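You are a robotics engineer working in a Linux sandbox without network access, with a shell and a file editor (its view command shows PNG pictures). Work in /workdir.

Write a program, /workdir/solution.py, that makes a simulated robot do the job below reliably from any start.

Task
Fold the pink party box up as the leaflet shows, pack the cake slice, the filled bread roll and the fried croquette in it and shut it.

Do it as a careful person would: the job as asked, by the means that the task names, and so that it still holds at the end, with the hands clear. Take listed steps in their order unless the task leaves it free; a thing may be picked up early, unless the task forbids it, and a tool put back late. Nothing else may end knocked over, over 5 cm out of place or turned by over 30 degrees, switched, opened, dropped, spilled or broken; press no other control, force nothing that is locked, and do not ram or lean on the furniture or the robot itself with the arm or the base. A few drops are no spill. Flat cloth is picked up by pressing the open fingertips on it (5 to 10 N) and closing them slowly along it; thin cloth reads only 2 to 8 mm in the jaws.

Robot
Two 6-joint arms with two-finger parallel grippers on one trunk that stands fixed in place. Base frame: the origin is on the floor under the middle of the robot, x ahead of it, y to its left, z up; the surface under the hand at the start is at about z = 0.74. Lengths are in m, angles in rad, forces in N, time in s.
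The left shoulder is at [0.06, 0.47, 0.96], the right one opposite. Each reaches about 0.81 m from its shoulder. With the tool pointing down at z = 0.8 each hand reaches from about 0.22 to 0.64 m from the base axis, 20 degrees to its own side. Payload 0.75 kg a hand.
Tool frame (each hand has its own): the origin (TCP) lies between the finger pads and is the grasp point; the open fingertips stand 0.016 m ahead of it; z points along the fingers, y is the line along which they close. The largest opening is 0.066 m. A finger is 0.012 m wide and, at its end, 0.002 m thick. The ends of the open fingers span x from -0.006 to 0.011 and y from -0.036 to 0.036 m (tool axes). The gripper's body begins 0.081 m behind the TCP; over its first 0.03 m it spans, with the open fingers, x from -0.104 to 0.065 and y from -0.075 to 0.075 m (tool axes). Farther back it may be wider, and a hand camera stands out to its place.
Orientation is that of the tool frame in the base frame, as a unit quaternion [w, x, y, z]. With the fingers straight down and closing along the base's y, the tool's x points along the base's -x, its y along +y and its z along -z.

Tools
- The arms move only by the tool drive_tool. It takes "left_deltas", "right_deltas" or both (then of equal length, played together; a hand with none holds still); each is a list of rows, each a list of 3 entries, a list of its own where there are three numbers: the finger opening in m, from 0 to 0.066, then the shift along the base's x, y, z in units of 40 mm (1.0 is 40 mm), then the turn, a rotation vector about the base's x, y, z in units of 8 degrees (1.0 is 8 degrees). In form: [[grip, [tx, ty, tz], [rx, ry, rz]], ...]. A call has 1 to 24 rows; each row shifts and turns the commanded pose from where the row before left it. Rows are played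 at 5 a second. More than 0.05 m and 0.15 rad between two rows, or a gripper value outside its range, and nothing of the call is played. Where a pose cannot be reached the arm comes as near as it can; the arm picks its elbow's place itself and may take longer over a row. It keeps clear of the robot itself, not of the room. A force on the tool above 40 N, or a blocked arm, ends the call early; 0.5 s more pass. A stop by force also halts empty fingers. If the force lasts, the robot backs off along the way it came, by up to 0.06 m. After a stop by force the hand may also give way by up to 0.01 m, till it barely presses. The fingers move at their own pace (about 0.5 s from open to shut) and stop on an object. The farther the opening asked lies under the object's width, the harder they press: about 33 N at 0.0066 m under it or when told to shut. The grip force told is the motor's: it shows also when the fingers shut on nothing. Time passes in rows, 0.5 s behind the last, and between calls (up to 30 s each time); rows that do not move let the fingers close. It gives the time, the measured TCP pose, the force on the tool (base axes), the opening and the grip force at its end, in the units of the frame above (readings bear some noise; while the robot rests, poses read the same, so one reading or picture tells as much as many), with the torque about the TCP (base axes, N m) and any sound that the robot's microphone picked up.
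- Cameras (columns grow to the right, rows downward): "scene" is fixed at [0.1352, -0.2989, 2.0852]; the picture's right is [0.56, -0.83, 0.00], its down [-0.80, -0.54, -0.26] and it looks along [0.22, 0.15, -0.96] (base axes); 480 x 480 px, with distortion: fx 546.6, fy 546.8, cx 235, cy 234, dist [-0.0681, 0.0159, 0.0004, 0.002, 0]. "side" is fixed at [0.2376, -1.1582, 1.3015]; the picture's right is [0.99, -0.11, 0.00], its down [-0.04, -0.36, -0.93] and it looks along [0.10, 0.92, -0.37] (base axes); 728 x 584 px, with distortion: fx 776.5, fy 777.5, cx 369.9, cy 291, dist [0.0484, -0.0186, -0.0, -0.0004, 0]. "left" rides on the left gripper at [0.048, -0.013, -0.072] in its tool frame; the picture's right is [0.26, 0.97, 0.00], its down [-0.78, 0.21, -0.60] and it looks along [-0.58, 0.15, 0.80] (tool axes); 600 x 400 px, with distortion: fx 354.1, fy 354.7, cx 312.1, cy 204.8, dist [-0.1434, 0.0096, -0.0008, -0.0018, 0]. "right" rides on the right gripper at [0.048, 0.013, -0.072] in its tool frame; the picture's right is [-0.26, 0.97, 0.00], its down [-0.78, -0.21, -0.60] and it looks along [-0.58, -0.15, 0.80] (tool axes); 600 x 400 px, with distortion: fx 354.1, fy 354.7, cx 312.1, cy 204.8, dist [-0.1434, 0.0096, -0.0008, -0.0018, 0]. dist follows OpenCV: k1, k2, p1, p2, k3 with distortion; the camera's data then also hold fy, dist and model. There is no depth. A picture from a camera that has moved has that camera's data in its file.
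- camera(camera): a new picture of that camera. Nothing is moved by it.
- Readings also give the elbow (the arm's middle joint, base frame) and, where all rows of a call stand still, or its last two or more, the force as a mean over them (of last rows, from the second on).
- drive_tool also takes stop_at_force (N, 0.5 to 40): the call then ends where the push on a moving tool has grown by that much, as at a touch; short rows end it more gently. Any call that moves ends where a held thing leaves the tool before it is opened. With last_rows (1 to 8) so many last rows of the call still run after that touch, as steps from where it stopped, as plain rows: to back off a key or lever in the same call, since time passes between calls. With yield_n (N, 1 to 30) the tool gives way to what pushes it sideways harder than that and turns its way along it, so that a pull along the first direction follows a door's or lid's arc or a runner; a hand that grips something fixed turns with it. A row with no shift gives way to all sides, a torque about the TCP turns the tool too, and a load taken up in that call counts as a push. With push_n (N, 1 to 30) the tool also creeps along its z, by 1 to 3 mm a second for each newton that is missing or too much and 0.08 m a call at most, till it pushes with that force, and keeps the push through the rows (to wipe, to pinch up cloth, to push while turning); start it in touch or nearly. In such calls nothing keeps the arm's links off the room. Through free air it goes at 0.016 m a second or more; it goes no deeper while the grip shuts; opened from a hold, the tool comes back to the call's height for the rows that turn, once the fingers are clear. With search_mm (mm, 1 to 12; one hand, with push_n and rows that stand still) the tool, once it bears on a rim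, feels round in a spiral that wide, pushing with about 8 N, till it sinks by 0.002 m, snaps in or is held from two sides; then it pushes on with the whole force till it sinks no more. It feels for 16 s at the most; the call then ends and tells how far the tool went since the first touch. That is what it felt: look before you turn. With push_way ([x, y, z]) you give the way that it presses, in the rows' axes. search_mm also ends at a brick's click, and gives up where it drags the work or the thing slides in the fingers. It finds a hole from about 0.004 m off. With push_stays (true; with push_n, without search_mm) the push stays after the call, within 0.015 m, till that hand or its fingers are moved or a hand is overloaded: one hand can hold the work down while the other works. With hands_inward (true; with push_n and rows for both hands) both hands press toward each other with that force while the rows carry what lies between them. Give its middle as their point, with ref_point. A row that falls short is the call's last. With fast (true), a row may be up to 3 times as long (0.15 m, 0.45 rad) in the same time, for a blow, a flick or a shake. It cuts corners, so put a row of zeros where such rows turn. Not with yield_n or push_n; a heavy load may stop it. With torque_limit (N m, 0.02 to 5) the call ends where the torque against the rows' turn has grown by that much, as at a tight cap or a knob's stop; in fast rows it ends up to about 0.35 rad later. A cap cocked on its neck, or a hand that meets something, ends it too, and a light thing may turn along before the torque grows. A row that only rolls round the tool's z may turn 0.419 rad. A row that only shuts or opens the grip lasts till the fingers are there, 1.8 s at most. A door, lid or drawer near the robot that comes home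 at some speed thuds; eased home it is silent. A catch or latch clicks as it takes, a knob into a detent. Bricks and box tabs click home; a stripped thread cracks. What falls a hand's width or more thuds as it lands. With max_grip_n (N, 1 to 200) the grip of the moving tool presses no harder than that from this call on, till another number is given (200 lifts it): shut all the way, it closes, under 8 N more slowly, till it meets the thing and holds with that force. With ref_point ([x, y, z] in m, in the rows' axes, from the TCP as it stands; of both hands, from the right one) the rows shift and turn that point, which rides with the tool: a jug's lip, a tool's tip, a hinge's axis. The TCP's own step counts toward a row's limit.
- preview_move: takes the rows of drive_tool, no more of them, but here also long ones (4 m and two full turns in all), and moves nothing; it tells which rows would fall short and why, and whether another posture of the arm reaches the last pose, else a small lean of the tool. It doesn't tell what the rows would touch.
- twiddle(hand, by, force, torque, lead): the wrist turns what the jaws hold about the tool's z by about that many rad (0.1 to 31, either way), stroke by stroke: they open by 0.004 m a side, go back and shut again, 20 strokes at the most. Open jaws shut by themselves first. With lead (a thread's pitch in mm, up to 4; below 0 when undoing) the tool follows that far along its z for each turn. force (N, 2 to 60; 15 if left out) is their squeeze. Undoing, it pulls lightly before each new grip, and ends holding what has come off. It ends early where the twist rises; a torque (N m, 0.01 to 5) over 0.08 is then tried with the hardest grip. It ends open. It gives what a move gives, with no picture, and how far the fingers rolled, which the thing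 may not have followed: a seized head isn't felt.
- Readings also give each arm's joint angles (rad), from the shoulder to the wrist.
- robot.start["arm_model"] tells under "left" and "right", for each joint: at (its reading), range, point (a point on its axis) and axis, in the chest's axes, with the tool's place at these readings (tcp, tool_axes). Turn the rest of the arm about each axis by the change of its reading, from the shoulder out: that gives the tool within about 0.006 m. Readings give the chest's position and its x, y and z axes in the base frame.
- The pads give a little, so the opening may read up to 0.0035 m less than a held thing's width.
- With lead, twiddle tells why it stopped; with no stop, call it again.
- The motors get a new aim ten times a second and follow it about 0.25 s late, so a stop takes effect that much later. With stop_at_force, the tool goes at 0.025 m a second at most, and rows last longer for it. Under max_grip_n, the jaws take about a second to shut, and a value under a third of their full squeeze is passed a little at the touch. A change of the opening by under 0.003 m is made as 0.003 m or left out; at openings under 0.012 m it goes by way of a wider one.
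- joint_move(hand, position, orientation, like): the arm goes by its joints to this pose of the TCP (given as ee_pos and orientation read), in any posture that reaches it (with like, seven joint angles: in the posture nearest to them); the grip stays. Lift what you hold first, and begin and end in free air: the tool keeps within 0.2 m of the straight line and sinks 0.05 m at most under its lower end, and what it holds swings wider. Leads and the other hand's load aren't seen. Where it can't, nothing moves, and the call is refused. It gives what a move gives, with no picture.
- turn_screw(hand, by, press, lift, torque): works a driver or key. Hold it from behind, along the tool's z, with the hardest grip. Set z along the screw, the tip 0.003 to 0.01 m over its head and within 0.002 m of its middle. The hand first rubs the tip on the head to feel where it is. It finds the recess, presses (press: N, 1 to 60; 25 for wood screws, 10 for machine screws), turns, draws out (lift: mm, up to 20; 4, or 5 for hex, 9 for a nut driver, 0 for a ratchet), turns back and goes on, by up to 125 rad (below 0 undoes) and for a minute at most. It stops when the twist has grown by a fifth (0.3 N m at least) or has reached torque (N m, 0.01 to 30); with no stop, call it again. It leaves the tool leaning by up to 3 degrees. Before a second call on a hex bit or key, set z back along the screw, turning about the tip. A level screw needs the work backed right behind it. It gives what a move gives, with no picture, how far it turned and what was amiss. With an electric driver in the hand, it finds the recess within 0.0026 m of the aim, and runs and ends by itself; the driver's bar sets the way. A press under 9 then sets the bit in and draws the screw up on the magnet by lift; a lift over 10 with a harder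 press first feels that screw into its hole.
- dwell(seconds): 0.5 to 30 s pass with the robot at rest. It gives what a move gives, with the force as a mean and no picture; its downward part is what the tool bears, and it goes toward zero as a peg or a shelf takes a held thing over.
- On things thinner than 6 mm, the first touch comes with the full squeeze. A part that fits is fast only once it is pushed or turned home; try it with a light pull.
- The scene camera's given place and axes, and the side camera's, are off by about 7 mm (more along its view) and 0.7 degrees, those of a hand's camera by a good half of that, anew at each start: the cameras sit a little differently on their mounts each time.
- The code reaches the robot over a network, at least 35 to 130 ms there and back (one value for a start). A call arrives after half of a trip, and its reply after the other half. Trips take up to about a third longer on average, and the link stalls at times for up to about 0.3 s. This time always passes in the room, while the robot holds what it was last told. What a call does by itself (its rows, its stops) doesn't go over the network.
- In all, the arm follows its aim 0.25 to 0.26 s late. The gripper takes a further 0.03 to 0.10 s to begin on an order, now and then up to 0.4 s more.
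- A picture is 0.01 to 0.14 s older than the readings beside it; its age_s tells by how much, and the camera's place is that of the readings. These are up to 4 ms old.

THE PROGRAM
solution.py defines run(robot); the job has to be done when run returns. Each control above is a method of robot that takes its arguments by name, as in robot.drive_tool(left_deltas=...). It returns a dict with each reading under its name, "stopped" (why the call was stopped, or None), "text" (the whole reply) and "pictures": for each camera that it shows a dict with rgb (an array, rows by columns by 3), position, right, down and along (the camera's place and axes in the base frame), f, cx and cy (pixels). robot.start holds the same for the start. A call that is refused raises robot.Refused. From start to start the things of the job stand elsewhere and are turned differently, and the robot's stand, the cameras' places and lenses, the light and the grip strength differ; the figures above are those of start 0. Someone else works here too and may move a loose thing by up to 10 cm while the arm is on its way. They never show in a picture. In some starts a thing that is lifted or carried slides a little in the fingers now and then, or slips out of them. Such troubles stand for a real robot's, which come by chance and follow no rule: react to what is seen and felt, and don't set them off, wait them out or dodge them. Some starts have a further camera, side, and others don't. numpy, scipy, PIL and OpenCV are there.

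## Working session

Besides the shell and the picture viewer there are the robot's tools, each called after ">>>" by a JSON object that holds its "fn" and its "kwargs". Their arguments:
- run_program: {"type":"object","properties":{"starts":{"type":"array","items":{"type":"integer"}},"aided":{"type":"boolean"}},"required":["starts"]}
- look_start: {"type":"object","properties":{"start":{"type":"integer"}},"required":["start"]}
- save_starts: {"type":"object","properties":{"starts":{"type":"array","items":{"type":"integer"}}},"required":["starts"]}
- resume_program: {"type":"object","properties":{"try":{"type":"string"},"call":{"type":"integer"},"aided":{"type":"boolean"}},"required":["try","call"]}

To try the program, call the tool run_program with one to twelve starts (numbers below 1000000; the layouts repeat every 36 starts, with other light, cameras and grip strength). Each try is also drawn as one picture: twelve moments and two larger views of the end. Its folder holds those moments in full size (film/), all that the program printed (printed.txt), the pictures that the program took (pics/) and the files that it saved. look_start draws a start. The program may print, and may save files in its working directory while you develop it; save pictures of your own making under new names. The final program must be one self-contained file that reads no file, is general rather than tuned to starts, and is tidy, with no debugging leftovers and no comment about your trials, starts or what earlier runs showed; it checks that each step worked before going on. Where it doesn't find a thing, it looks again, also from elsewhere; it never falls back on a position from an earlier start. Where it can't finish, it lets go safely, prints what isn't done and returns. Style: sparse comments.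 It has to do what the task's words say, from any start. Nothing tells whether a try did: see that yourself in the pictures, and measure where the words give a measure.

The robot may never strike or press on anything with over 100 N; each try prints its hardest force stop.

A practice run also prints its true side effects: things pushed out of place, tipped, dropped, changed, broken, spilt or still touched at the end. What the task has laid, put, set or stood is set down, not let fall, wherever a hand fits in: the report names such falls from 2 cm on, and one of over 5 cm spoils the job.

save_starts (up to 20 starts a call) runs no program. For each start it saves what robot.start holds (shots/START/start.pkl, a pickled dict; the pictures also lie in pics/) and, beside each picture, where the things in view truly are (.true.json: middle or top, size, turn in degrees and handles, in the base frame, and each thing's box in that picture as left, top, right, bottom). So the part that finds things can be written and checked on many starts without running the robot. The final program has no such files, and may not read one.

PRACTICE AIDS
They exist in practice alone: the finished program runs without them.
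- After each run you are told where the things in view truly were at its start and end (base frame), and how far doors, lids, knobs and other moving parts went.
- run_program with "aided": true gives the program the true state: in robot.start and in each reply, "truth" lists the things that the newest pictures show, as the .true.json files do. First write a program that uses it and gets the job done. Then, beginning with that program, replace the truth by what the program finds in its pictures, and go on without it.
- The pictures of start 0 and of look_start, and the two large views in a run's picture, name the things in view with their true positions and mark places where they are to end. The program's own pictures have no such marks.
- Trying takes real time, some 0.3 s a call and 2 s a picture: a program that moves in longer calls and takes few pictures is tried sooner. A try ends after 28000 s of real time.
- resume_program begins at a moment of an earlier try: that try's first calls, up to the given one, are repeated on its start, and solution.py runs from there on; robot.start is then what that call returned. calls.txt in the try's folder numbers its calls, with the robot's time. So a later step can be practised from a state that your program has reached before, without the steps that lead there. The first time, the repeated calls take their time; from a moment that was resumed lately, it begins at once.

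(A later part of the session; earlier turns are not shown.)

>>> {"fn": "run_program", "kwargs": {"starts": [100,101,102,103,104,105,106,107,108,109,110,111]}}

```text
start 100: the program ran to its end; ended at 1082 s after 484 calls; force stops 0; side effects: none; picture: runs/081_start100/film.png
truly, at the start (base frame, m): pink party box middle [0.444, 0.129, 0.741], turned 26.0 degrees; cake slice middle [0.441, -0.206, 0.754], turned -91.0 degrees; pink party box inside top [0.443, 0.13, 0.743], turned 26.0 degrees; filled bread roll middle [0.598, -0.184, 0.754], turned 137.0 degrees; fried croquette middle [0.448, -0.141, 0.75], turned 1.0 degrees; pink party box left side middle [0.345, 0.08, 0.741], turned to -0.0 degrees (shut 90.0, open 0.0); pink party box left back ear middle [0.304, 0.163, 0.741], turned to 0.0 degrees (shut 90.0, open 0.0); pink party box left front ear middle [0.385, -0.003, 0.741], turned to -0.0 degrees (shut 90.0, open 0.0); pink party box back wall middle [0.402, 0.215, 0.741], turned to -0.0 degrees (shut 90.0, open 0.0); pink party box front wall middle [0.486, 0.042, 0.741], turned to -0.0 degrees (shut 90.0, open 0.0); pink party box wall top middle [0.5, 0.013, 0.741], turned to -0.0 degrees (shut 90.0, open 0.0); pink party box left lid wing middle [0.273, 0.256, 0.741], turned to 0.0 degrees (shut 90.0, open 0.0); pink party box lid middle [0.363, 0.296, 0.741], turned to -0.0 degrees (shut 90.0, open 0.0); pink party box inner wall middle [0.514, -0.015, 0.741], turned to -0.0 degrees (shut 90.0, open 0.0); pink party box right side middle [0.544, 0.177, 0.741], turned to -0.0 degrees (shut 90.0, open 0.0); pink party box right back ear middle [0.503, 0.26, 0.741], turned to 0.0 degrees (shut 90.0, open 0.0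)
truly, at the end (base frame, m): pink party box middle [0.388, 0.002, 0.741], turned -1.0 degrees; cake slice middle [0.415, -0.002, 0.757], turned 178.0 degrees; pink party box inside top [0.388, 0.004, 0.743], turned -1.0 degrees; filled bread roll middle [0.351, 0.0, 0.757], turned 88.0 degrees; fried croquette middle [0.394, 0.043, 0.753], turned -1.0 degrees; pink party box wall top middle [0.386, -0.061, 0.799], turned to 93.3 degrees (shut 90.0, open 0.0); pink party box left front ear middle [0.334, -0.06, 0.77], turned to 89.6 degrees (shut 90.0, open 0.0); pink party box front wall middle [0.386, -0.065, 0.771], turned to 89.5 degrees (shut 90.0, open 0.0); pink party box inner wall middle [0.386, -0.058, 0.77], turned to 86.0 degrees (shut 90.0, open 0.0); pink party box lid flap middle [0.386, -0.053, 0.768], turned to 84.7 degrees (shut 90.0, open 0.0); pink party box left side middle [0.306, 0.004, 0.771], turned to 90.6 degrees (shut 90.0, open 0.0); pink party box left lid wing middle [0.311, 0.009, 0.775], turned to 91.5 degrees (shut 90.0, open 0.0); pink party box lid middle [0.388, 0.009, 0.796], turned to 95.0 degrees (shut 90.0, open 0.0); pink party box right front ear middle [0.438, -0.063, 0.77], turned to 89.6 degrees (shut 90.0, open 0.0); pink party box left back ear middle [0.337, 0.066, 0.77], turned to 89.9 degrees (shut 90.0, open 0.0); pink party box back wall middle [0.389, 0.07, 0.771], turned to 88.0 degrees (shut 90.0, open 0.0)
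truly, parts that move: pink party box left side turns from 90 (shut) to 0 (open) degrees: -0 at the start, -0 to 160.6 on the way, 90.6 at the end; pink party box left back ear turns from 90 (shut) to 0 (open) degrees: 0 at the start, -76.6 to 170.4 on the way, 89.9 at the end; pink party box left front ear turns from 90 (shut) to 0 (open) degrees: -0 at the start, -76.7 to 158.7 on the way, 89.6 at the end; pink party box back wall turns from 90 (shut) to 0 (open) degrees: -0 at the start, -0.4 to 90.6 on the way, 88 at the end; pink party box front wall turns from 90 (shut) to 0 (open) degrees: -0 at the start, -0 to 90.6 on the way, 89.5 at the end; pink party box wall top turns from 90 (shut) to 0 (open) degrees: -0 at the start, -0 to 97 on the way, 93.3 at the end; pink party box left lid wing turns from 90 (shut) to 0 (open) degrees: 0 at the start, 0 to 172 on the way, 91.5 at the end; pink party box lid turns from 90 (shut) to 0 (open) degrees: -0 at the start, -0.3 to 95.1 on the way, 95 at the end

start 101: the program ran to its end; ended at 1302 s after 579 calls; force stops 0; side effects: none; picture: runs/081_start101/film.png
truly, at the start (base frame, m): pink party box middle [0.483, 0.316, 0.741], turned 176.0 degrees; cake slice middle [0.382, -0.092, 0.754], turned 158.0 degrees; pink party box inside top [0.483, 0.314, 0.743], turned 176.0 degrees; filled bread roll middle [0.474, -0.166, 0.754], turned 37.0 degrees; fried croquette middle [0.571, -0.125, 0.75], turned 72.0 degrees; pink party box right back ear middle [0.366, 0.232, 0.741], turned to 0.0 degrees (shut 90.0, open 0.0); pink party box right lid wing middle [0.371, 0.134, 0.741], turned to 0.0 degrees (shut 90.0, open 0.0); pink party box right side middle [0.373, 0.324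, 0.741], turned to -0.0 degrees (shut 90.0, open 0.0); pink party box back wall middle [0.476, 0.22, 0.741], turned to -0.0 degrees (shut 90.0, open 0.0); pink party box lid flap middle [0.462, 0.044, 0.741], turned to -0.0 degrees (shut 90.0, open 0.0); pink party box lid middle [0.469, 0.13, 0.741], turned to -0.0 degrees (shut 90.0, open 0.0); pink party box right front ear middle [0.38, 0.417, 0.741], turned to -0.0 degrees (shut 90.0, open 0.0); pink party box front wall middle [0.491, 0.411, 0.741], turned to -0.0 degrees (shut 90.0, open 0.0); pink party box left back ear middle [0.587, 0.215, 0.741], turned to 0.0 degrees (shut 90.0, open 0.0); pink party box left lid wing middle [0.567, 0.119, 0.741], turned to 0.0 degrees (shut 90.0, open 0.0); pink party box left side middle [0.594, 0.307, 0.741], turned to -0.0 degrees (shut 90.0, open 0.0)
truly, at the end (base frame, m): pink party box middle [0.381, 0.006, 0.741], turned -1.0 degrees; cake slice middle [0.414, -0.001, 0.757], turned 179.0 degrees; pink party box inside top [0.381, 0.008, 0.743], turned -1.0 degrees; filled bread roll middle [0.338, 0.004, 0.757], turned 35.0 degrees; fried croquette middle [0.387, 0.043, 0.753], turned -178.0 degrees; pink party box wall top middle [0.38, -0.058, 0.799], turned to 90.9 degrees (shut 90.0, open 0.0); pink party box left front ear middle [0.328, -0.057, 0.77], turned to 89.6 degrees (shut 90.0, open 0.0); pink party box front wall middle [0.38, -0.061, 0.771], turned to 89.5 degrees (shut 90.0, open 0.0); pink party box inner wall middle [0.38, -0.054, 0.771], turned to 88.4 degrees (shut 90.0, open 0.0); pink party box lid flap middle [0.38, -0.049, 0.768], turned to 84.8 degrees (shut 90.0, open 0.0); pink party box left side middle [0.3, 0.007, 0.771],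 turned to 90.7 degrees (shut 90.0, open 0.0); pink party box left lid wing middle [0.304, 0.012, 0.775], turned to 90.9 degrees (shut 90.0, open 0.0); pink party box right front ear middle [0.432, -0.058, 0.77], turned to 89.6 degrees (shut 90.0, open 0.0); pink party box lid middle [0.381, 0.013, 0.796], turned to 95.0 degrees (shut 90.0, open 0.0); pink party box left back ear middle [0.33, 0.07, 0.77], turned to 89.9 degrees (shut 90.0, open 0.0); pink party box back wall middle [0.381, 0.073, 0.771], turned to 88.0 degrees (shut 90.0, open 0.0)
truly, parts that move: pink party box right back ear turns from 90 (shut) to 0 (open) degrees: 0 at the start, -78 to 165.6 on the way, 89.5 at the end; pink party box right lid wing turns from 90 (shut) to 0 (open) degrees: 0 at the start, 0 to 172 on the way, 100.1 at the end; pink party box right side turns from 90 (shut) to 0 (open) degrees: -0 at the start, -0 to 161 on the way, 90.3 at the end; pink party box back wall turns from 90 (shut) to 0 (open) degrees: -0 at the start, -0.5 to 90.5 on the way, 88 at the end; pink party box lid flap turns from 90 (shut) to 0 (open) degrees: -0 at the start, -0 to 120 on the way, 84.8 at the end; pink party box lid turns from 90 (shut) to 0 (open) degrees: -0 at the start, -0.3 to 95.1 on the way, 95 at the end; pink party box right front ear turns from 90 (shut) to 0 (open) degrees: -0 at the start, -78.1 to 153.6 on the way, 89.6 at the end; pink party box front wall turns from 90 (shut) to 0 (open) degrees: -0 at the start, -0.1 to 90.5 on the way, 89.5 at the end

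start 102: the program ran to its end; ended at 1170 s after 504 calls; force stops 0; side effects: none; picture: runs/081_start102/film.png
truly, at the start (base frame, m): pink party box middle [0.445, 0.061, 0.741], turned 13.0 degrees; cake slice middle [0.465, -0.29, 0.754], turned 17.0 degrees; pink party box inside top [0.445, 0.063, 0.743], turned 13.0 degrees; filled bread roll middle [0.339, -0.273, 0.754], turned -171.0 degrees; fried croquette middle [0.434, -0.205, 0.75], turned 166.0 degrees; pink party box left side middle [0.337, 0.037, 0.741], turned to -0.0 degrees (shut 90.0, open 0.0); pink party box left back ear middle [0.317, 0.128, 0.741], turned to 0.0 degrees (shut 90.0, open 0.0); pink party box back wall middle [0.424, 0.155, 0.741], turned to -0.0 degrees (shut 90.0, open 0.0); pink party box left front ear middle [0.357, -0.053, 0.741], turned to -0.0 degrees (shut 90.0, open 0.0); pink party box front wall middle [0.466, -0.032, 0.741], turned to -0.0 degrees (shut 90.0, open 0.0); pink party box left lid wing middle [0.308, 0.225, 0.741], turned to 0.0 degrees (shut 90.0, open 0.0); pink party box wall top middle [0.473, -0.064, 0.741], turned to -0.0 degrees (shut 90.0, open 0.0); pink party box lid middle [0.405, 0.243, 0.741], turned to -0.0 degrees (shut 90.0, open 0.0); pink party box right side middle [0.553, 0.085, 0.741], turned to -0.0 degrees (shut 90.0, open 0.0); pink party box inner wall middle [0.48, -0.095, 0.741], turned to -0.0 degrees (shut 90.0, open 0.0); pink party box right back ear middle [0.533, 0.176, 0.741], turned to 0.0 degrees (shut 90.0, open 0.0)
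truly, at the end (base frame, m): pink party box middle [0.384, 0.012, 0.741], turned 1.0 degrees; cake slice middle [0.415, 0.004, 0.757], turned 1.0 degrees; pink party box inside top [0.384, 0.014, 0.743], turned 1.0 degrees; filled bread roll middle [0.347, 0.008, 0.757], turned -170.0 degrees; fried croquette middle [0.389, 0.049, 0.753], turned -179.0 degrees; pink party box wall top middle [0.385, -0.052, 0.8], turned to 88.5 degrees (shut 90.0, open 0.0); pink party box left front ear middle [0.333, -0.052, 0.77], turned to 89.6 degrees (shut 90.0, open 0.0); pink party box front wall middle [0.385, -0.055, 0.771], turned to 89.5 degrees (shut 90.0, open 0.0); pink party box inner wall middle [0.385, -0.048, 0.771], turned to 90.8 degrees (shut 90.0, open 0.0); pink party box lid flap middle [0.385, -0.043, 0.769], turned to 85.0 degrees (shut 90.0, open 0.0); pink party box left side middle [0.303, 0.011, 0.771], turned to 90.3 degrees (shut 90.0, open 0.0); pink party box left lid wing middle [0.307, 0.016, 0.775], turned to 90.8 degrees (shut 90.0, open 0.0); pink party box lid middle [0.384, 0.019, 0.796], turned to 94.8 degrees (shut 90.0, open 0.0); pink party box right front ear middle [0.436, -0.051, 0.77], turned to 89.6 degrees (shut 90.0, open 0.0); pink party box left back ear middle [0.331, 0.075, 0.77], turned to 89.6 degrees (shut 90.0, open 0.0); pink party box back wall middle [0.383, 0.08, 0.771], turned to 88.0 degrees (shut 90.0, open 0.0)
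truly, parts that move: pink party box left side turns from 90 (shut) to 0 (open) degrees: -0 at the start, -0 to 160.6 on the way, 90.3 at the end; pink party box left back ear turns from 90 (shut) to 0 (open) degrees: 0 at the start, -76.6 to 166.3 on the way, 89.6 at the end; pink party box back wall turns from 90 (shut) to 0 (open) degrees: -0 at the start, -0.4 to 90.5 on the way, 88 at the end; pink party box left front ear turns from 90 (shut) to 0 (open) degrees: -0 at the start, -76.6 to 155.4 on the way, 89.6 at the end; pink party box front wall turns from 90 (shut) to 0 (open) degrees: -0 at the start, -0 to 90.5 on the way, 89.5 at the end; pink party box left lid wing turns from 90 (shut) to 0 (open) degrees: 0 at the start, 0 to 172 on the way, 90.8 at the end; pink party box wall top turns from 90 (shut) to 0 (open) degrees: -0 at the start, -0 to 97.4 on the way, 88.5 at the end; pink party box lid turns from 90 (shut) to 0 (open) degrees: -0 at the start, -0.4 to 94.8 on the way, 94.8 at the end

start 103: the program ran to its end; ended at 1127 s after 479 calls; force stops 0; side effects: none; picture: runs/081_start103/film.png
truly, at the start (base frame, m): pink party box middle [0.432, 0.037, 0.741], turned 21.0 degrees; cake slice middle [0.371, -0.201, 0.754], turned 13.0 degrees; pink party box inside top [0.431, 0.039, 0.743], turned 21.0 degrees; filled bread roll middle [0.539, -0.25, 0.754], turned 131.0 degrees; fried croquette middle [0.398, -0.309, 0.75], turned -136.0 degrees; pink party box left back ear middle [0.296, 0.085, 0.741], turned to 0.0 degrees (shut 90.0, open 0.0); pink party box left side middle [0.328, -0.001, 0.741], turned to -0.0 degrees (shut 90.0, open 0.0); pink party box back wall middle [0.398, 0.127,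 0.741], turned to -0.0 degrees (shut 90.0, open 0.0); pink party box left lid wing middle [0.273, 0.18, 0.741], turned to 0.0 degrees (shut 90.0, open 0.0); pink party box lid middle [0.366, 0.212, 0.741], turned to -0.0 degrees (shut 90.0, open 0.0); pink party box left front ear middle [0.361, -0.088, 0.741], turned to -0.0 degrees (shut 90.0, open 0.0); pink party box front wall middle [0.465, -0.052, 0.741], turned to -0.0 degrees (shut 90.0, open 0.0); pink party box right back ear middle [0.503, 0.163, 0.741], turned to 0.0 degrees (shut 90.0, open 0.0); pink party box right side middle [0.535, 0.076, 0.741], turned to -0.0 degrees (shut 90.0, open 0.0); pink party box wall top middle [0.477, -0.083, 0.741], turned to -0.0 degrees (shut 90.0, open 0.0); pink party box right lid wing middle [0.457, 0.249, 0.741], turned to 0.0 degrees (shut 90.0, open 0.0)
truly, at the end (base frame, m): pink party box middle [0.377, 0.011, 0.741], turned 0.0 degrees; cake slice middle [0.403, 0.004, 0.757], turned 0.0 degrees; pink party box inside top [0.377, 0.013, 0.743], turned 0.0 degrees; filled bread roll middle [0.336, 0.011, 0.757], turned 131.0 degrees; fried croquette middle [0.379, 0.049, 0.753], turned -180.0 degrees; pink party box wall top middle [0.377, -0.052, 0.8], turned to 89.5 degrees (shut 90.0, open 0.0); pink party box left front ear middle [0.325, -0.052, 0.77], turned to 89.6 degrees (shut 90.0, open 0.0); pink party box front wall middle [0.377, -0.055, 0.771], turned to 89.5 degrees (shut 90.0, open 0.0); pink party box inner wall middle [0.377, -0.048, 0.771], turned to 89.8 degrees (shut 90.0, open 0.0); pink party box lid flap middle [0.377, -0.044, 0.768], turned to 84.8 degrees (shut 90.0, open 0.0); pink party box left side middle [0.296, 0.011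, 0.771], turned to 90.0 degrees (shut 90.0, open 0.0); pink party box left lid wing middle [0.3, 0.016, 0.775], turned to 90.6 degrees (shut 90.0, open 0.0); pink party box right front ear middle [0.429, -0.052, 0.77], turned to 89.6 degrees (shut 90.0, open 0.0); pink party box lid middle [0.377, 0.018, 0.796], turned to 95.0 degrees (shut 90.0, open 0.0); pink party box left back ear middle [0.325, 0.075, 0.77], turned to 89.7 degrees (shut 90.0, open 0.0); pink party box back wall middle [0.377, 0.079, 0.771], turned to 88.0 degrees (shut 90.0, open 0.0)
truly, parts that move: pink party box left back ear turns from 90 (shut) to 0 (open) degrees: 0 at the start, -76.4 to 168.2 on the way, 89.7 at the end; pink party box left side turns from 90 (shut) to 0 (open) degrees: -0 at the start, -0 to 160.5 on the way, 90 at the end; pink party box back wall turns from 90 (shut) to 0 (open) degrees: -0 at the start, -0.8 to 90.5 on the way, 88 at the end; pink party box left lid wing turns from 90 (shut) to 0 (open) degrees: 0 at the start, 0 to 172 on the way, 90.6 at the end; pink party box lid turns from 90 (shut) to 0 (open) degrees: -0 at the start, -0.4 to 95 on the way, 95 at the end; pink party box left front ear turns from 90 (shut) to 0 (open) degrees: -0 at the start, -76.5 to 156.9 on the way, 89.6 at the end; pink party box front wall turns from 90 (shut) to 0 (open) degrees: -0 at the start, -0 to 90.6 on the way, 89.5 at the end; pink party box right back ear turns from 90 (shut) to 0 (open) degrees: 0 at the start, -77.6 to 167.9 on the way, 89.5 at the end

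start 104: the program ran to its end; ended at 1096 s after 478 calls; force stops 0; side effects: none; picture: runs/081_start104/film.png
truly, at the start (base frame, m): pink party box middle [0.493, 0.139, 0.741], turned -1.0 degrees; cake slice middle [0.417, -0.167, 0.754], turned -52.0 degrees; pink party box inside top [0.493, 0.141, 0.743], turned -1.0 degrees; filled bread roll middle [0.523, -0.259, 0.754], turned 104.0 degrees; fried croquette middle [0.368, -0.266, 0.75], turned -138.0 degrees; pink party box left side middle [0.382, 0.141, 0.741], turned to -0.0 degrees (shut 90.0, open 0.0); pink party box left front ear middle [0.381, 0.048, 0.741], turned to -0.0 degrees (shut 90.0, open 0.0); pink party box left back ear middle [0.384, 0.233, 0.741], turned to 0.0 degrees (shut 90.0, open 0.0); pink party box front wall middle [0.491, 0.043, 0.741], turned to -0.0 degrees (shut 90.0, open 0.0); pink party box wall top middle [0.491, 0.011, 0.741], turned to -0.0 degrees (shut 90.0, open 0.0); pink party box inner wall middle [0.49, -0.021, 0.741], turned to -0.0 degrees (shut 90.0, open 0.0); pink party box back wall middle [0.494, 0.235, 0.741], turned to -0.0 degrees (shut 90.0, open 0.0); pink party box left lid wing middle [0.397, 0.33, 0.741], turned to 0.0 degrees (shut 90.0, open 0.0); pink party box right side middle [0.603, 0.137, 0.741], turned to -0.0 degrees (shut 90.0, open 0.0); pink party box right front ear middle [0.602, 0.045, 0.741], turned to -0.0 degrees (shut 90.0, open 0.0); pink party box lid middle [0.496, 0.325, 0.741], turned to -0.0 degrees (shut 90.0, open 0.0)
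truly, at the end (base frame, m): pink party box middle [0.382, 0.004, 0.741], turned -2.0 degrees; cake slice middle [0.411, -0.006, 0.757], turned -2.0 degrees; pink party box inside top [0.382, 0.006, 0.743], turned -2.0 degrees; filled bread roll middle [0.344, 0.007, 0.757], turned 103.0 degrees; fried croquette middle [0.386, 0.044, 0.753], turned -180.0 degrees; pink party box wall top middle [0.38, -0.06, 0.8], turned to 82.2 degrees (shut 90.0, open 0.0); pink party box left front ear middle [0.328, -0.058, 0.77], turned to 89.6 degrees (shut 90.0, open 0.0); pink party box front wall middle [0.379, -0.063, 0.771], turned to 89.6 degrees (shut 90.0, open 0.0); pink party box inner wall middle [0.38, -0.056, 0.772], turned to 97.1 degrees (shut 90.0, open 0.0); pink party box lid flap middle [0.38, -0.051, 0.768], turned to 84.8 degrees (shut 90.0, open 0.0); pink party box left side middle [0.301, 0.007, 0.771], turned to 90.7 degrees (shut 90.0, open 0.0); pink party box right front ear middle [0.431, -0.061, 0.77], turned to 89.6 degrees (shut 90.0, open 0.0); pink party box left lid wing middle [0.306, 0.012, 0.775], turned to 91.5 degrees (shut 90.0, open 0.0); pink party box lid middle [0.382, 0.011, 0.796], turned to 95.0 degrees (shut 90.0, open 0.0); pink party box left back ear middle [0.332, 0.069, 0.77], turned to 89.7 degrees (shut 90.0, open 0.0); pink party box back wall middle [0.384, 0.071, 0.771], turned to 88.0 degrees (shut 90.0, open 0.0)
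truly, parts that move: pink party box left side turns from 90 (shut) to 0 (open) degrees: -0 at the start, -0 to 160.8 on the way, 90.7 at the end; pink party box left front ear turns from 90 (shut) to 0 (open) degrees: -0 at the start, -77.4 to 160.9 on the way, 89.6 at the end; pink party box left back ear turns from 90 (shut) to 0 (open) degrees: 0 at the start, -77.3 to 168 on the way, 89.7 at the end; pink party box front wall turns from 90 (shut) to 0 (open) degrees: -0 at the start, -0 to 90.6 on the way, 89.6 at the end; pink party box wall top turns from 90 (shut) to 0 (open) degrees: -0 at the start, -0 to 97 on the way, 82.2 at the end; pink party box inner wall turns from 90 (shut) to 0 (open) degrees: -0 at the start, -0 to 110 on the way, 97.1 at the end; pink party box back wall turns from 90 (shut) to 0 (open) degrees: -0 at the start, -0.7 to 90.6 on the way, 88 at the end; pink party box left lid wing turns from 90 (shut) to 0 (open) degrees: 0 at the start, 0 to 172 on the way, 91.5 at the end

start 105: the program ran to its end; ended at 1189 s after 522 calls; force stops 0; side effects: none; picture: runs/081_start105/film.png
truly, at the start (base frame, m): pink party box middle [0.505, 0.196, 0.741], turned -19.0 degrees; cake slice middle [0.299, -0.015, 0.754], turned -105.0 degrees; pink party box inside top [0.506, 0.198, 0.743], turned -19.0 degrees; filled bread roll middle [0.477, -0.049, 0.754], turned 168.0 degrees; fried croquette middle [0.581, -0.17, 0.75], turned -37.0 degrees; pink party box left side middle [0.401, 0.231, 0.741], turned to -0.0 degrees (shut 90.0, open 0.0); pink party box left back ear middle [0.43, 0.319, 0.741], turned to 0.0 degrees (shut 90.0, open 0.0); pink party box inner wall middle [0.454, 0.044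, 0.741], turned to -0.0 degrees (shut 90.0, open 0.0); pink party box left front ear middle [0.371, 0.144, 0.741], turned to -0.0 degrees (shut 90.0, open 0.0); pink party box wall top middle [0.464, 0.075, 0.741], turned to -0.0 degrees (shut 90.0, open 0.0); pink party box back wall middle [0.536, 0.287, 0.741], turned to -0.0 degrees (shut 90.0, open 0.0); pink party box left lid wing middle [0.473, 0.407, 0.741], turned to 0.0 degrees (shut 90.0, open 0.0); pink party box front wall middle [0.475, 0.105, 0.741], turned to -0.0 degrees (shut 90.0, open 0.0); pink party box lid middle [0.565, 0.372, 0.741], turned to -0.0 degrees (shut 90.0, open 0.0); pink party box right front ear middle [0.58, 0.073, 0.741], turned to -0.0 degrees (shut 90.0, open 0.0); pink party box right side middle [0.61, 0.16, 0.741], turned to -0.0 degrees (shut 90.0, open 0.0)
truly, at the end (base frame, m): pink party box middle [0.384, 0.007, 0.741], turned -1.0 degrees; pink party box inside top [0.384, 0.009, 0.743], turned -1.0 degrees; filled bread roll middle [0.344, 0.008, 0.757], turned -107.0 degrees; fried croquette middle [0.387, 0.048, 0.753], turned -1.0 degrees; pink party box wall top middle [0.383, -0.056, 0.799], turned to 91.7 degrees (shut 90.0, open 0.0); pink party box left front ear middle [0.331, -0.055, 0.77], turned to 89.6 degrees (shut 90.0, open 0.0); pink party box front wall middle [0.383, -0.059, 0.771], turned to 89.5 degrees (shut 90.0, open 0.0); pink party box inner wall middle [0.383, -0.052, 0.771], turned to 87.5 degrees (shut 90.0, open 0.0); pink party box lid flap middle [0.383, -0.048, 0.768], turned to 84.8 degrees (shut 90.0, open 0.0); pink party box left side middle [0.303, 0.009, 0.771], turned to 90.1 degrees (shut 90.0, open 0.0); pink party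 box left lid wing middle [0.309, 0.014, 0.775], turned to 93.2 degrees (shut 90.0, open 0.0); pink party box right front ear middle [0.434, -0.057, 0.77], turned to 89.6 degrees (shut 90.0, open 0.0); pink party box lid middle [0.384, 0.014, 0.796], turned to 95.0 degrees (shut 90.0, open 0.0); pink party box left back ear middle [0.334, 0.072, 0.77], turned to 89.5 degrees (shut 90.0, open 0.0); pink party box back wall middle [0.386, 0.075, 0.771], turned to 88.0 degrees (shut 90.0, open 0.0); pink party box right lid wing middle [0.458, 0.011, 0.775], turned to 100.2 degrees (shut 90.0, open 0.0)
truly, parts that move: pink party box left side turns from 90 (shut) to 0 (open) degrees: -0 at the start, -0 to 160.4 on the way, 90.1 at the end; pink party box left back ear turns from 90 (shut) to 0 (open) degrees: 0 at the start, -76.2 to 162.1 on the way, 89.5 at the end; pink party box inner wall turns from 90 (shut) to 0 (open) degrees: -0 at the start, -0 to 108.4 on the way, 87.5 at the end; pink party box left front ear turns from 90 (shut) to 0 (open) degrees: -0 at the start, -76.2 to 160 on the way, 89.6 at the end; pink party box wall top turns from 90 (shut) to 0 (open) degrees: -0 at the start, -0 to 97.6 on the way, 91.7 at the end; pink party box back wall turns from 90 (shut) to 0 (open) degrees: -0 at the start, -0.5 to 90.5 on the way, 88 at the end; pink party box left lid wing turns from 90 (shut) to 0 (open) degrees: 0 at the start, 0 to 172 on the way, 93.2 at the end; pink party box front wall turns from 90 (shut) to 0 (open) degrees: -0 at the start, -0 to 90.7 on the way, 89.5 at the end
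trying again: the cake slice is not where it should be

start 106: the program ran to its end; ended at 1336 s after 565 calls; force stops 0; side effects: none; picture: runs/081_start106/film.png
truly, at the start (base frame, m): pink party box middle [0.304, 0.119, 0.741], turned -9.0 degrees; cake slice middle [0.326, -0.173, 0.754], turned -179.0 degrees; pink party box inside top [0.305, 0.12, 0.743], turned -9.0 degrees; filled bread roll middle [0.438, -0.114, 0.754], turned 145.0 degrees; fried croquette middle [0.291, -0.304, 0.75], turned 66.0 degrees; pink party box front wall middle [0.289, 0.024, 0.741], turned to -0.0 degrees (shut 90.0, open 0.0); pink party box wall top middle [0.284, -0.008, 0.741], turned to -0.0 degrees (shut 90.0, open 0.0); pink party box left side middle [0.195, 0.136, 0.741], turned to -0.0 degrees (shut 90.0, open 0.0); pink party box left front ear middle [0.18, 0.045, 0.741], turned to -0.0 degrees (shut 90.0, open 0.0); pink party box inner wall middle [0.279, -0.039, 0.741], turned to -0.0 degrees (shut 90.0, open 0.0); pink party box back wall middle [0.32, 0.213, 0.741], turned to -0.0 degrees (shut 90.0, open 0.0); pink party box right side middle [0.414, 0.101, 0.741], turned to -0.0 degrees (shut 90.0, open 0.0); pink party box right front ear middle [0.399, 0.01, 0.741], turned to -0.0 degrees (shut 90.0, open 0.0); pink party box left back ear middle [0.21, 0.228, 0.741], turned to 0.0 degrees (shut 90.0, open 0.0); pink party box right back ear middle [0.428, 0.192, 0.741], turned to 0.0 degrees (shut 90.0, open 0.0); pink party box lid middle [0.334, 0.303, 0.741], turned to -0.0 degrees (shut 90.0, open 0.0)
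truly, at the end (base frame, m): pink party box middle [0.389, 0.004, 0.741], turned -1.0 degrees; cake slice middle [0.413, -0.002, 0.757], turned 179.0 degrees; pink party box inside top [0.389, 0.006, 0.743], turned -1.0 degrees; filled bread roll middle [0.35, 0.003, 0.757], turned 134.0 degrees; fried croquette middle [0.392, 0.042, 0.753], turned 0.0 degrees; pink party box wall top middle [0.389, -0.059, 0.8], turned to 80.0 degrees (shut 90.0, open 0.0); pink party box left front ear middle [0.337, -0.059, 0.77], turned to 89.6 degrees (shut 90.0, open 0.0); pink party box front wall middle [0.389, -0.063, 0.771], turned to 89.6 degrees (shut 90.0, open 0.0); pink party box inner wall middle [0.389, -0.056, 0.772], turned to 99.2 degrees (shut 90.0, open 0.0); pink party box lid flap middle [0.389, -0.051, 0.768], turned to 84.8 degrees (shut 90.0, open 0.0); pink party box left side middle [0.308, 0.005, 0.771], turned to 90.4 degrees (shut 90.0, open 0.0); pink party box left lid wing middle [0.313, 0.01, 0.775], turned to 91.7 degrees (shut 90.0, open 0.0); pink party box lid middle [0.389, 0.011, 0.796], turned to 95.0 degrees (shut 90.0, open 0.0); pink party box right front ear middle [0.44, -0.06, 0.77], turned to 89.6 degrees (shut 90.0, open 0.0); pink party box left back ear middle [0.338, 0.068, 0.77], turned to 89.7 degrees (shut 90.0, open 0.0); pink party box back wall middle [0.39, 0.072, 0.771], turned to 88.0 degrees (shut 90.0, open 0.0)
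truly, parts that move: pink party box front wall turns from 90 (shut) to 0 (open) degrees: -0 at the start, -0 to 90.5 on the way, 89.6 at the end; pink party box wall top turns from 90 (shut) to 0 (open) degrees: -0 at the start, -0 to 97 on the way, 80 at the end; pink party box left side turns from 90 (shut) to 0 (open) degrees: -0 at the start, -0 to 159.8 on the way, 90.4 at the end; pink party box left front ear turns from 90 (shut) to 0 (open) degrees: -0 at the start, -74.1 to 156 on the way, 89.6 at the end; pink party box inner wall turns from 90 (shut) to 0 (open) degrees: -0 at the start, -0 to 110.9 on the way, 99.2 at the end; pink party box back wall turns from 90 (shut) to 0 (open) degrees: -0 at the start, -1 to 90.5 on the way, 88 at the end; pink party box right side turns from 90 (shut) to 0 (open) degrees: -0 at the start, -0 to 160.9 on the way, 90.8 at the end; pink party box right front ear turns from 90 (shut) to 0 (open) degrees: -0 at the start, -77.7 to 157.4 on the way, 89.6 at the end

start 107: the program ran to its end; ended at 1222 s after 519 calls; force stops 0; side effects: none; picture: runs/081_start107/film.png
truly, at the start (base frame, m): pink party box middle [0.44, 0.063, 0.741], turned 15.0 degrees; cake slice middle [0.307, -0.374, 0.754], turned -177.0 degrees; pink party box inside top [0.439, 0.065, 0.743], turned 15.0 degrees; filled bread roll middle [0.394, -0.287, 0.754], turned -2.0 degrees; fried croquette middle [0.474, -0.214, 0.75], turned -74.0 degrees; pink party box left side middle [0.333, 0.035, 0.741], turned to -0.0 degrees (shut 90.0, open 0.0); pink party box left front ear middle [0.357, -0.055, 0.741], turned to -0.0 degrees (shut 90.0, open 0.0); pink party box inner wall middle [0.481, -0.091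, 0.741], turned to -0.0 degrees (shut 90.0, open 0.0); pink party box left back ear middle [0.309, 0.124, 0.741], turned to 0.0 degrees (shut 90.0, open 0.0); pink party box wall top middle [0.473, -0.061, 0.741], turned to -0.0 degrees (shut 90.0, open 0.0); pink party box front wall middle [0.465, -0.029, 0.741], turned to -0.0 degrees (shut 90.0, open 0.0); pink party box back wall middle [0.415, 0.156, 0.741], turned to -0.0 degrees (shut 90.0, open 0.0); pink party box left lid wing middle [0.296, 0.221, 0.741], turned to 0.0 degrees (shut 90.0, open 0.0); pink party box lid middle [0.392, 0.243, 0.741], turned to -0.0 degrees (shut 90.0, open 0.0); pink party box right side middle [0.547, 0.092, 0.741], turned to -0.0 degrees (shut 90.0, open 0.0); pink party box right front ear middle [0.571, 0.002, 0.741], turned to -0.0 degrees (shut 90.0, open 0.0)
truly, at the end (base frame, m): pink party box middle [0.391, 0.009, 0.741], turned 0.0 degrees; cake slice middle [0.415, -0.002, 0.757], turned -180.0 degrees; pink party box inside top [0.391, 0.011, 0.743], turned 0.0 degrees; filled bread roll middle [0.352, 0.006, 0.757], turned -3.0 degrees; fried croquette middle [0.395, 0.048, 0.753], turned 0.0 degrees; pink party box wall top middle [0.39, -0.054, 0.8], turned to 79.9 degrees (shut 90.0, open 0.0); pink party box left front ear middle [0.339, -0.054, 0.77], turned to 89.6 degrees (shut 90.0, open 0.0); pink party box front wall middle [0.39, -0.058, 0.771], turned to 89.6 degrees (shut 90.0, open 0.0); pink party box inner wall middle [0.39, -0.051, 0.772], turned to 99.2 degrees (shut 90.0, open 0.0); pink party box lid flap middle [0.39, -0.046, 0.77], turned to 85.3 degrees (shut 90.0, open 0.0); pink party box left side middle [0.309, 0.009, 0.771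], turned to 90.6 degrees (shut 90.0, open 0.0); pink party box left lid wing middle [0.314, 0.014, 0.775], turned to 91.4 degrees (shut 90.0, open 0.0); pink party box right front ear middle [0.442, -0.055, 0.77], turned to 89.6 degrees (shut 90.0, open 0.0); pink party box lid middle [0.391, 0.016, 0.797], turned to 94.6 degrees (shut 90.0, open 0.0); pink party box left back ear middle [0.339, 0.072, 0.77], turned to 89.9 degrees (shut 90.0, open 0.0); pink party box back wall middle [0.391, 0.077, 0.771], turned to 88.0 degrees (shut 90.0, open 0.0)
truly, parts that move: pink party box left side turns from 90 (shut) to 0 (open) degrees: -0 at the start, -0 to 161.1 on the way, 90.6 at the end; pink party box left front ear turns from 90 (shut) to 0 (open) degrees: -0 at the start, -78.2 to 156.9 on the way, 89.6 at the end; pink party box inner wall turns from 90 (shut) to 0 (open) degrees: -0 at the start, -0 to 110.8 on the way, 99.2 at the end; pink party box left back ear turns from 90 (shut) to 0 (open) degrees: 0 at the start, -78.2 to 167 on the way, 89.9 at the end; pink party box wall top turns from 90 (shut) to 0 (open) degrees: -0 at the start, -0 to 97.2 on the way, 79.9 at the end; pink party box front wall turns from 90 (shut) to 0 (open) degrees: -0 at the start, -0 to 90.5 on the way, 89.6 at the end; pink party box back wall turns from 90 (shut) to 0 (open) degrees: -0 at the start, -0.4 to 90.5 on the way, 88 at the end; pink party box left lid wing turns from 90 (shut) to 0 (open) degrees: 0 at the start, 0 to 172 on the way, 91.4 at the end

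start 108: the program ran to its end; ended at 1174 s after 502 calls; force stops 0; side effects: none; picture: runs/081_start108/film.png
truly, at the start (base frame, m): pink party box middle [0.442, 0.023, 0.741], turned 6.0 degrees; cake slice middle [0.299, -0.232, 0.754], turned -64.0 degrees; pink party box inside top [0.442, 0.025, 0.743], turned 6.0 degrees; filled bread roll middle [0.508, -0.228, 0.754], turned -114.0 degrees; fried croquette middle [0.609, -0.286, 0.75], turned 136.0 degrees; pink party box left side middle [0.332, 0.012, 0.741], turned to -0.0 degrees (shut 90.0, open 0.0); pink party box left back ear middle [0.322, 0.104, 0.741], turned to 0.0 degrees (shut 90.0, open 0.0); pink party box inner wall middle [0.459, -0.136, 0.741], turned to -0.0 degrees (shut 90.0, open 0.0); pink party box left front ear middle [0.342, -0.08, 0.741], turned to -0.0 degrees (shut 90.0, open 0.0); pink party box wall top middle [0.455, -0.104, 0.741], turned to -0.0 degrees (shut 90.0, open 0.0); pink party box back wall middle [0.432, 0.119, 0.741], turned to -0.0 degrees (shut 90.0, open 0.0); pink party box left lid wing middle [0.324, 0.201, 0.741], turned to 0.0 degrees (shut 90.0, open 0.0); pink party box front wall middle [0.452, -0.072, 0.741], turned to -0.0 degrees (shut 90.0, open 0.0); pink party box lid middle [0.422, 0.209, 0.741], turned to -0.0 degrees (shut 90.0, open 0.0); pink party box right front ear middle [0.562, -0.057, 0.741], turned to -0.0 degrees (shut 90.0, open 0.0); pink party box right side middle [0.552, 0.035, 0.741], turned to -0.0 degrees (shut 90.0, open 0.0)
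truly, at the end (base frame, m): pink party box middle [0.385, 0.006, 0.741], turned -1.0 degrees; cake slice middle [0.414, 0.003, 0.757], turned -1.0 degrees; pink party box inside top [0.385, 0.007, 0.743], turned -1.0 degrees; filled bread roll middle [0.345, 0.008, 0.757], turned -114.0 degrees; fried croquette middle [0.388, 0.05, 0.753], turned 179.0 degrees; pink party box wall top middle [0.384, -0.058, 0.8], turned to 86.5 degrees (shut 90.0, open 0.0); pink party box left front ear middle [0.332, -0.057, 0.77], turned to 89.6 degrees (shut 90.0, open 0.0); pink party box front wall middle [0.384, -0.061, 0.771], turned to 89.5 degrees (shut 90.0, open 0.0); pink party box inner wall middle [0.384, -0.054, 0.771], turned to 92.8 degrees (shut 90.0, open 0.0); pink party box lid flap middle [0.384, -0.05, 0.768], turned to 84.8 degrees (shut 90.0, open 0.0); pink party box left side middle [0.304, 0.007, 0.771], turned to 90.7 degrees (shut 90.0, open 0.0); pink party box left lid wing middle [0.309, 0.012, 0.775], turned to 91.3 degrees (shut 90.0, open 0.0); pink party box right front ear middle [0.436, -0.059, 0.77], turned to 89.6 degrees (shut 90.0, open 0.0); pink party box lid middle [0.386, 0.013, 0.796], turned to 95.0 degrees (shut 90.0, open 0.0); pink party box left back ear middle [0.335, 0.07, 0.77], turned to 89.5 degrees (shut 90.0, open 0.0); pink party box back wall middle [0.387, 0.073, 0.771], turned to 88.0 degrees (shut 90.0, open 0.0)
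truly, parts that move: pink party box left side turns from 90 (shut) to 0 (open) degrees: -0 at the start, -0 to 160.8 on the way, 90.7 at the end; pink party box left back ear turns from 90 (shut) to 0 (open) degrees: 0 at the start, -77.3 to 166.8 on the way, 89.5 at the end; pink party box inner wall turns from 90 (shut) to 0 (open) degrees: -0 at the start, -0 to 108.8 on the way, 92.8 at the end; pink party box left front ear turns from 90 (shut) to 0 (open) degrees: -0 at the start, -77.4 to 156 on the way, 89.6 at the end; pink party box wall top turns from 90 (shut) to 0 (open) degrees: -0 at the start, -0 to 97.5 on the way, 86.5 at the end; pink party box back wall turns from 90 (shut) to 0 (open) degrees: -0 at the start, -0.4 to 90.5 on the way, 88 at the end; pink party box left lid wing turns from 90 (shut) to 0 (open) degrees: 0 at the start, 0 to 172 on the way, 91.3 at the end; pink party box front wall turns from 90 (shut) to 0 (open) degrees: -0 at the start, -0 to 90.5 on the way, 89.5 at the end
trying again: the cake slice has moved

start 109: the program ran to its end; ended at 1584 s after 770 calls; force stops 2, the hardest at 44 N; side effects: none; picture: runs/081_start109/film.png
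truly, at the start (base frame, m): pink party box middle [0.387, 0.149, 0.741], turned -9.0 degrees; cake slice middle [0.549, -0.069, 0.754], turned -142.0 degrees; pink party box inside top [0.387, 0.151, 0.743], turned -9.0 degrees; filled bread roll middle [0.313, -0.157, 0.754], turned 87.0 degrees; fried croquette middle [0.393, -0.122, 0.75], turned -25.0 degrees; pink party box back wall middle [0.403, 0.244, 0.741], turned to -0.0 degrees (shut 90.0, open 0.0); pink party box left side middle [0.278, 0.167, 0.741], turned to -0.0 degrees (shut 90.0, open 0.0); pink party box left back ear middle [0.293, 0.259, 0.741], turned to 0.0 degrees (shut 90.0, open 0.0); pink party box right side middle [0.496, 0.131, 0.741], turned to -0.0 degrees (shut 90.0, open 0.0); pink party box front wall middle [0.371, 0.055, 0.741], turned to -0.0 degrees (shut 90.0, open 0.0); pink party box right back ear middle [0.511, 0.222, 0.741], turned to 0.0 degrees (shut 90.0, open 0.0); pink party box lid middle [0.418, 0.333, 0.741], turned to -0.0 degrees (shut 90.0, open 0.0); pink party box left front ear middle [0.263, 0.076, 0.741], turned to -0.0 degrees (shut 90.0, open 0.0); pink party box wall top middle [0.366, 0.023, 0.741], turned to -0.0 degrees (shut 90.0, open 0.0); pink party box left lid wing middle [0.321, 0.352, 0.741], turned to 0.0 degrees (shut 90.0, open 0.0); pink party box right front ear middle [0.481, 0.04, 0.741], turned to -0.0 degrees (shut 90.0, open 0.0)
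truly, at the end (base frame, m): pink party box middle [0.421, -0.3, 0.766], turned -155.0 degrees; cake slice middle [0.503, -0.274, 0.754], turned 135.0 degrees; pink party box inside top [0.422, -0.302, 0.767], turned -155.0 degrees; filled bread roll middle [0.3, -0.282, 0.754], turned 86.0 degrees; fried croquette middle [0.406, -0.28, 0.75], turned 2.0 degrees; pink party box wall top middle [0.373, -0.222, 0.83], turned to 58.6 degrees (shut 90.0, open 0.0); pink party box inner wall middle [0.385, -0.249, 0.84], turned to 44.9 degrees (shut 90.0, open 0.0); pink party box front wall middle [0.382, -0.231, 0.802], turned to 52.2 degrees (shut 90.0, open 0.0); pink party box left front ear middle [0.437, -0.228, 0.811], turned to 88.4 degrees (shut 90.0, open 0.0); pink party box right front ear middle [0.345, -0.271, 0.796], turned to 88.4 degrees (shut 90.0, open 0.0); pink party box left side middle [0.491, -0.273, 0.806], turned to 91.3 degrees (shut 90.0, open 0.0); pink party box right side middle [0.347, -0.34, 0.782], turned to 91.3 degrees (shut 90.0, open 0.0); pink party box left back ear middle [0.494, -0.343, 0.79], turned to 85.1 degrees (shut 90.0, open 0.0); pink party box right back ear middle [0.403, -0.392, 0.774], turned to 73.5 degrees (shut 90.0, open 0.0); pink party box back wall middle [0.463, -0.385, 0.749], turned to -1.3 degrees (shut 90.0, open 0.0); pink party box lid middle [0.503, -0.464, 0.732], turned to -1.1 degrees (shut 90.0, open 0.0)
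truly, parts that move: pink party box back wall turns from 90 (shut) to 0 (open) degrees: -0 at the start, -1.3 to 1.7 on the way, -1.3 at the end; pink party box left side turns from 90 (shut) to 0 (open) degrees: -0 at the start, -0 to 160.7 on the way, 91.3 at the end; pink party box left back ear turns from 90 (shut) to 0 (open) degrees: 0 at the start, -76.9 to 168.4 on the way, 85.1 at the end; pink party box right side turns from 90 (shut) to 0 (open) degrees: -0 at the start, -0 to 160.8 on the way, 91.3 at the end; pink party box front wall turns from 90 (shut) to 0 (open) degrees: -0 at the start, -0 to 91 on the way, 52.2 at the end; pink party box right back ear turns from 90 (shut) to 0 (open) degrees: 0 at the start, -77.2 to 166.4 on the way, 73.5 at the end; pink party box lid turns from 90 (shut) to 0 (open) degrees: -0 at the start, -1.1 to 1.5 on the way, -1.1 at the end; pink party box left front ear turns from 90 (shut) to 0 (open) degrees: -0 at the start, -76.9 to 156.2 on the way, 88.4 at the end
trying again: stopped in row 2 (right hand): the held thing left the tool; the commanded pose is now the measured one
trying again: a pose is out of reach
trying again: a pose is out of reach
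trying again: stopped in row 1 (right hand): the force on the tool passed its limit at 42 N (the readings are from after the stop); the commanded pose is now the measured one
trying again: stopped in row 1 (right hand): the force on the tool passed its limit at 44 N (the readings are from after the stop); the commanded pose is now the measured one
trying again: the box is not found
trying again: the box is not found
trying again: the box is not found
trying again: the box is not found
trying again: the box is not found
not done: lock the front wall, fold a wing of the lid, fold a wing of the lid, fold the flap of the lid, raise the back wall, pack the croquette, pack the bread roll, pack the cake slice, shut the lid

start 110: the program ran to its end; ended at 1142 s after 507 calls; force stops 0; side effects: none; picture: runs/081_start110/film.png
truly, at the start (base frame, m): pink party box middle [0.382, 0.255, 0.741], turned 25.0 degrees; cake slice middle [0.501, -0.017, 0.754], turned -83.0 degrees; pink party box inside top [0.381, 0.257, 0.743], turned 25.0 degrees; filled bread roll middle [0.51, -0.12, 0.754], turned 73.0 degrees; fried croquette middle [0.299, 0.043, 0.75], turned 148.0 degrees; pink party box left front ear middle [0.321, 0.125, 0.741], turned to -0.0 degrees (shut 90.0, open 0.0); pink party box inner wall middle [0.449, 0.11, 0.741], turned to -0.0 degrees (shut 90.0, open 0.0); pink party box back wall middle [0.342, 0.342, 0.741], turned to -0.0 degrees (shut 90.0, open 0.0); pink party box wall top middle [0.436, 0.139, 0.741], turned to -0.0 degrees (shut 90.0, open 0.0); pink party box left side middle [0.282, 0.209, 0.741], turned to -0.0 degrees (shut 90.0, open 0.0); pink party box right side middle [0.482, 0.302, 0.741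], turned to -0.0 degrees (shut 90.0, open 0.0); pink party box front wall middle [0.422, 0.169, 0.741], turned to -0.0 degrees (shut 90.0, open 0.0); pink party box left back ear middle [0.243, 0.293, 0.741], turned to 0.0 degrees (shut 90.0, open 0.0); pink party box right back ear middle [0.443, 0.386, 0.741], turned to 0.0 degrees (shut 90.0, open 0.0); pink party box right front ear middle [0.521, 0.218, 0.741], turned to -0.0 degrees (shut 90.0, open 0.0); pink party box lid middle [0.303, 0.424, 0.741], turned to -0.0 degrees (shut 90.0, open 0.0)
truly, at the end (base frame, m): pink party box middle [0.381, 0.006, 0.741], turned -1.0 degrees; cake slice middle [0.412, -0.002, 0.757], turned 178.0 degrees; pink party box inside top [0.381, 0.007, 0.743], turned -1.0 degrees; filled bread roll middle [0.337, 0.008, 0.757], turned 74.0 degrees; fried croquette middle [0.382, 0.047, 0.753], turned 180.0 degrees; pink party box wall top middle [0.379, -0.058, 0.8], turned to 88.1 degrees (shut 90.0, open 0.0); pink party box left front ear middle [0.327, -0.056, 0.77], turned to 89.6 degrees (shut 90.0, open 0.0); pink party box front wall middle [0.379, -0.061, 0.771], turned to 89.5 degrees (shut 90.0, open 0.0); pink party box inner wall middle [0.379, -0.054, 0.771], turned to 91.2 degrees (shut 90.0, open 0.0); pink party box lid flap middle [0.379, -0.049, 0.768], turned to 84.8 degrees (shut 90.0, open 0.0); pink party box left side middle [0.299, 0.008, 0.771], turned to 90.4 degrees (shut 90.0, open 0.0); pink party box left lid wing middle [0.304, 0.013, 0.775], turned to 90.9 degrees (shut 90.0, open 0.0); pink party box right front ear middle [0.431, -0.059, 0.771], turned to 89.6 degrees (shut 90.0, open 0.0); pink party box lid middle [0.381, 0.013, 0.796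], turned to 95.0 degrees (shut 90.0, open 0.0); pink party box left back ear middle [0.33, 0.07, 0.77], turned to 89.5 degrees (shut 90.0, open 0.0); pink party box back wall middle [0.382, 0.073, 0.771], turned to 88.0 degrees (shut 90.0, open 0.0)
truly, parts that move: pink party box left front ear turns from 90 (shut) to 0 (open) degrees: -0 at the start, -78.6 to 158.1 on the way, 89.6 at the end; pink party box inner wall turns from 90 (shut) to 0 (open) degrees: -0 at the start, -0 to 109.5 on the way, 91.2 at the end; pink party box back wall turns from 90 (shut) to 0 (open) degrees: -0 at the start, -0.6 to 90.5 on the way, 88 at the end; pink party box wall top turns from 90 (shut) to 0 (open) degrees: -0 at the start, -0 to 97 on the way, 88.1 at the end; pink party box left side turns from 90 (shut) to 0 (open) degrees: -0 at the start, -0 to 161.2 on the way, 90.4 at the end; pink party box right side turns from 90 (shut) to 0 (open) degrees: -0 at the start, -0 to 160.8 on the way, 89.9 at the end; pink party box front wall turns from 90 (shut) to 0 (open) degrees: -0 at the start, -0 to 90.6 on the way, 89.5 at the end; pink party box left back ear turns from 90 (shut) to 0 (open) degrees: 0 at the start, -78.5 to 161.6 on the way, 89.5 at the end
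trying again: the croquette has moved

start 111: the program ran to its end; ended at 1291 s after 601 calls; force stops 0; side effects: none; picture: runs/081_start111/film.png
truly, at the start (base frame, m): pink party box middle [0.36, 0.214, 0.741], turned 160.0 degrees; cake slice middle [0.309, -0.135, 0.754], turned -137.0 degrees; pink party box inside top [0.359, 0.212, 0.743], turned 160.0 degrees; filled bread roll middle [0.353, -0.237, 0.754], turned -61.0 degrees; fried croquette middle [0.44, -0.207, 0.75], turned 161.0 degrees; pink party box lid flap middle [0.265, -0.042, 0.741], turned to -0.0 degrees (shut 90.0, open 0.0); pink party box back wall middle [0.326, 0.124, 0.741], turned to -0.0 degrees (shut 90.0, open 0.0); pink party box lid middle [0.295, 0.039, 0.741], turned to -0.0 degrees (shut 90.0, open 0.0); pink party box right back ear middle [0.224, 0.165, 0.741], turned to 0.0 degrees (shut 90.0, open 0.0); pink party box right lid wing middle [0.202, 0.07, 0.741], turned to 0.0 degrees (shut 90.0, open 0.0); pink party box right side middle [0.256, 0.252, 0.741], turned to -0.0 degrees (shut 90.0, open 0.0); pink party box left lid wing middle [0.386, 0.002, 0.741], turned to 0.0 degrees (shut 90.0, open 0.0); pink party box left back ear middle [0.431, 0.089, 0.741], turned to 0.0 degrees (shut 90.0, open 0.0); pink party box left side middle [0.463, 0.175, 0.741], turned to -0.0 degrees (shut 90.0, open 0.0); pink party box front wall middle [0.393, 0.304, 0.741], turned to -0.0 degrees (shut 90.0, open 0.0); pink party box right front ear middle [0.288, 0.339, 0.741], turned to -0.0 degrees (shut 90.0, open 0.0)
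truly, at the end (base frame, m): pink party box middle [0.388, 0.01, 0.741], turned 0.0 degrees; cake slice middle [0.414, 0.001, 0.757], turned -180.0 degrees; pink party box inside top [0.388, 0.011, 0.743], turned 0.0 degrees; filled bread roll middle [0.342, 0.008, 0.757], turned -64.0 degrees; fried croquette middle [0.39, 0.043, 0.753], turned -178.0 degrees; pink party box wall top middle [0.388, -0.054, 0.8], turned to 80.3 degrees (shut 90.0, open 0.0); pink party box left front ear middle [0.336, -0.054, 0.77], turned to 89.6 degrees (shut 90.0, open 0.0); pink party box front wall middle [0.388, -0.057, 0.771], turned to 89.6 degrees (shut 90.0, open 0.0); pink party box inner wall middle [0.388, -0.05, 0.772], turned to 98.9 degrees (shut 90.0, open 0.0); pink party box lid flap middle [0.388, -0.045, 0.768], turned to 84.8 degrees (shut 90.0, open 0.0); pink party box left side middle [0.307, 0.01, 0.771], turned to 90.7 degrees (shut 90.0, open 0.0); pink party box left lid wing middle [0.311, 0.015, 0.775], turned to 92.0 degrees (shut 90.0, open 0.0); pink party box lid middle [0.388, 0.017, 0.796], turned to 95.0 degrees (shut 90.0, open 0.0); pink party box right front ear middle [0.44, -0.053, 0.771], turned to 89.6 degrees (shut 90.0, open 0.0); pink party box left back ear middle [0.336, 0.073, 0.77], turned to 89.7 degrees (shut 90.0, open 0.0); pink party box back wall middle [0.388, 0.077, 0.771], turned to 88.0 degrees (shut 90.0, open 0.0)
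truly, parts that move: pink party box lid flap turns from 90 (shut) to 0 (open) degrees: -0 at the start, -0 to 117.5 on the way, 84.8 at the end; pink party box back wall turns from 90 (shut) to 0 (open) degrees: -0 at the start, -0.8 to 90.5 on the way, 88 at the end; pink party box lid turns from 90 (shut) to 0 (open) degrees: -0 at the start, -0.2 to 95 on the way, 95 at the end; pink party box right back ear turns from 90 (shut) to 0 (open) degrees: 0 at the start, -77.1 to 170.5 on the way, 89.5 at the end; pink party box right lid wing turns from 90 (shut) to 0 (open) degrees: 0 at the start, 0 to 172 on the way, 100.4 at the end; pink party box right side turns from 90 (shut) to 0 (open) degrees: -0 at the start, -0 to 160.7 on the way, 89.9 at the end; pink party box left lid wing turns from 90 (shut) to 0 (open) degrees: 0 at the start, 0 to 172 on the way, 92 at the end; pink party box left back ear turns from 90 (shut) to 0 (open) degrees: 0 at the start, -78.2 to 165.7 on the way, 89.7 at the end
```

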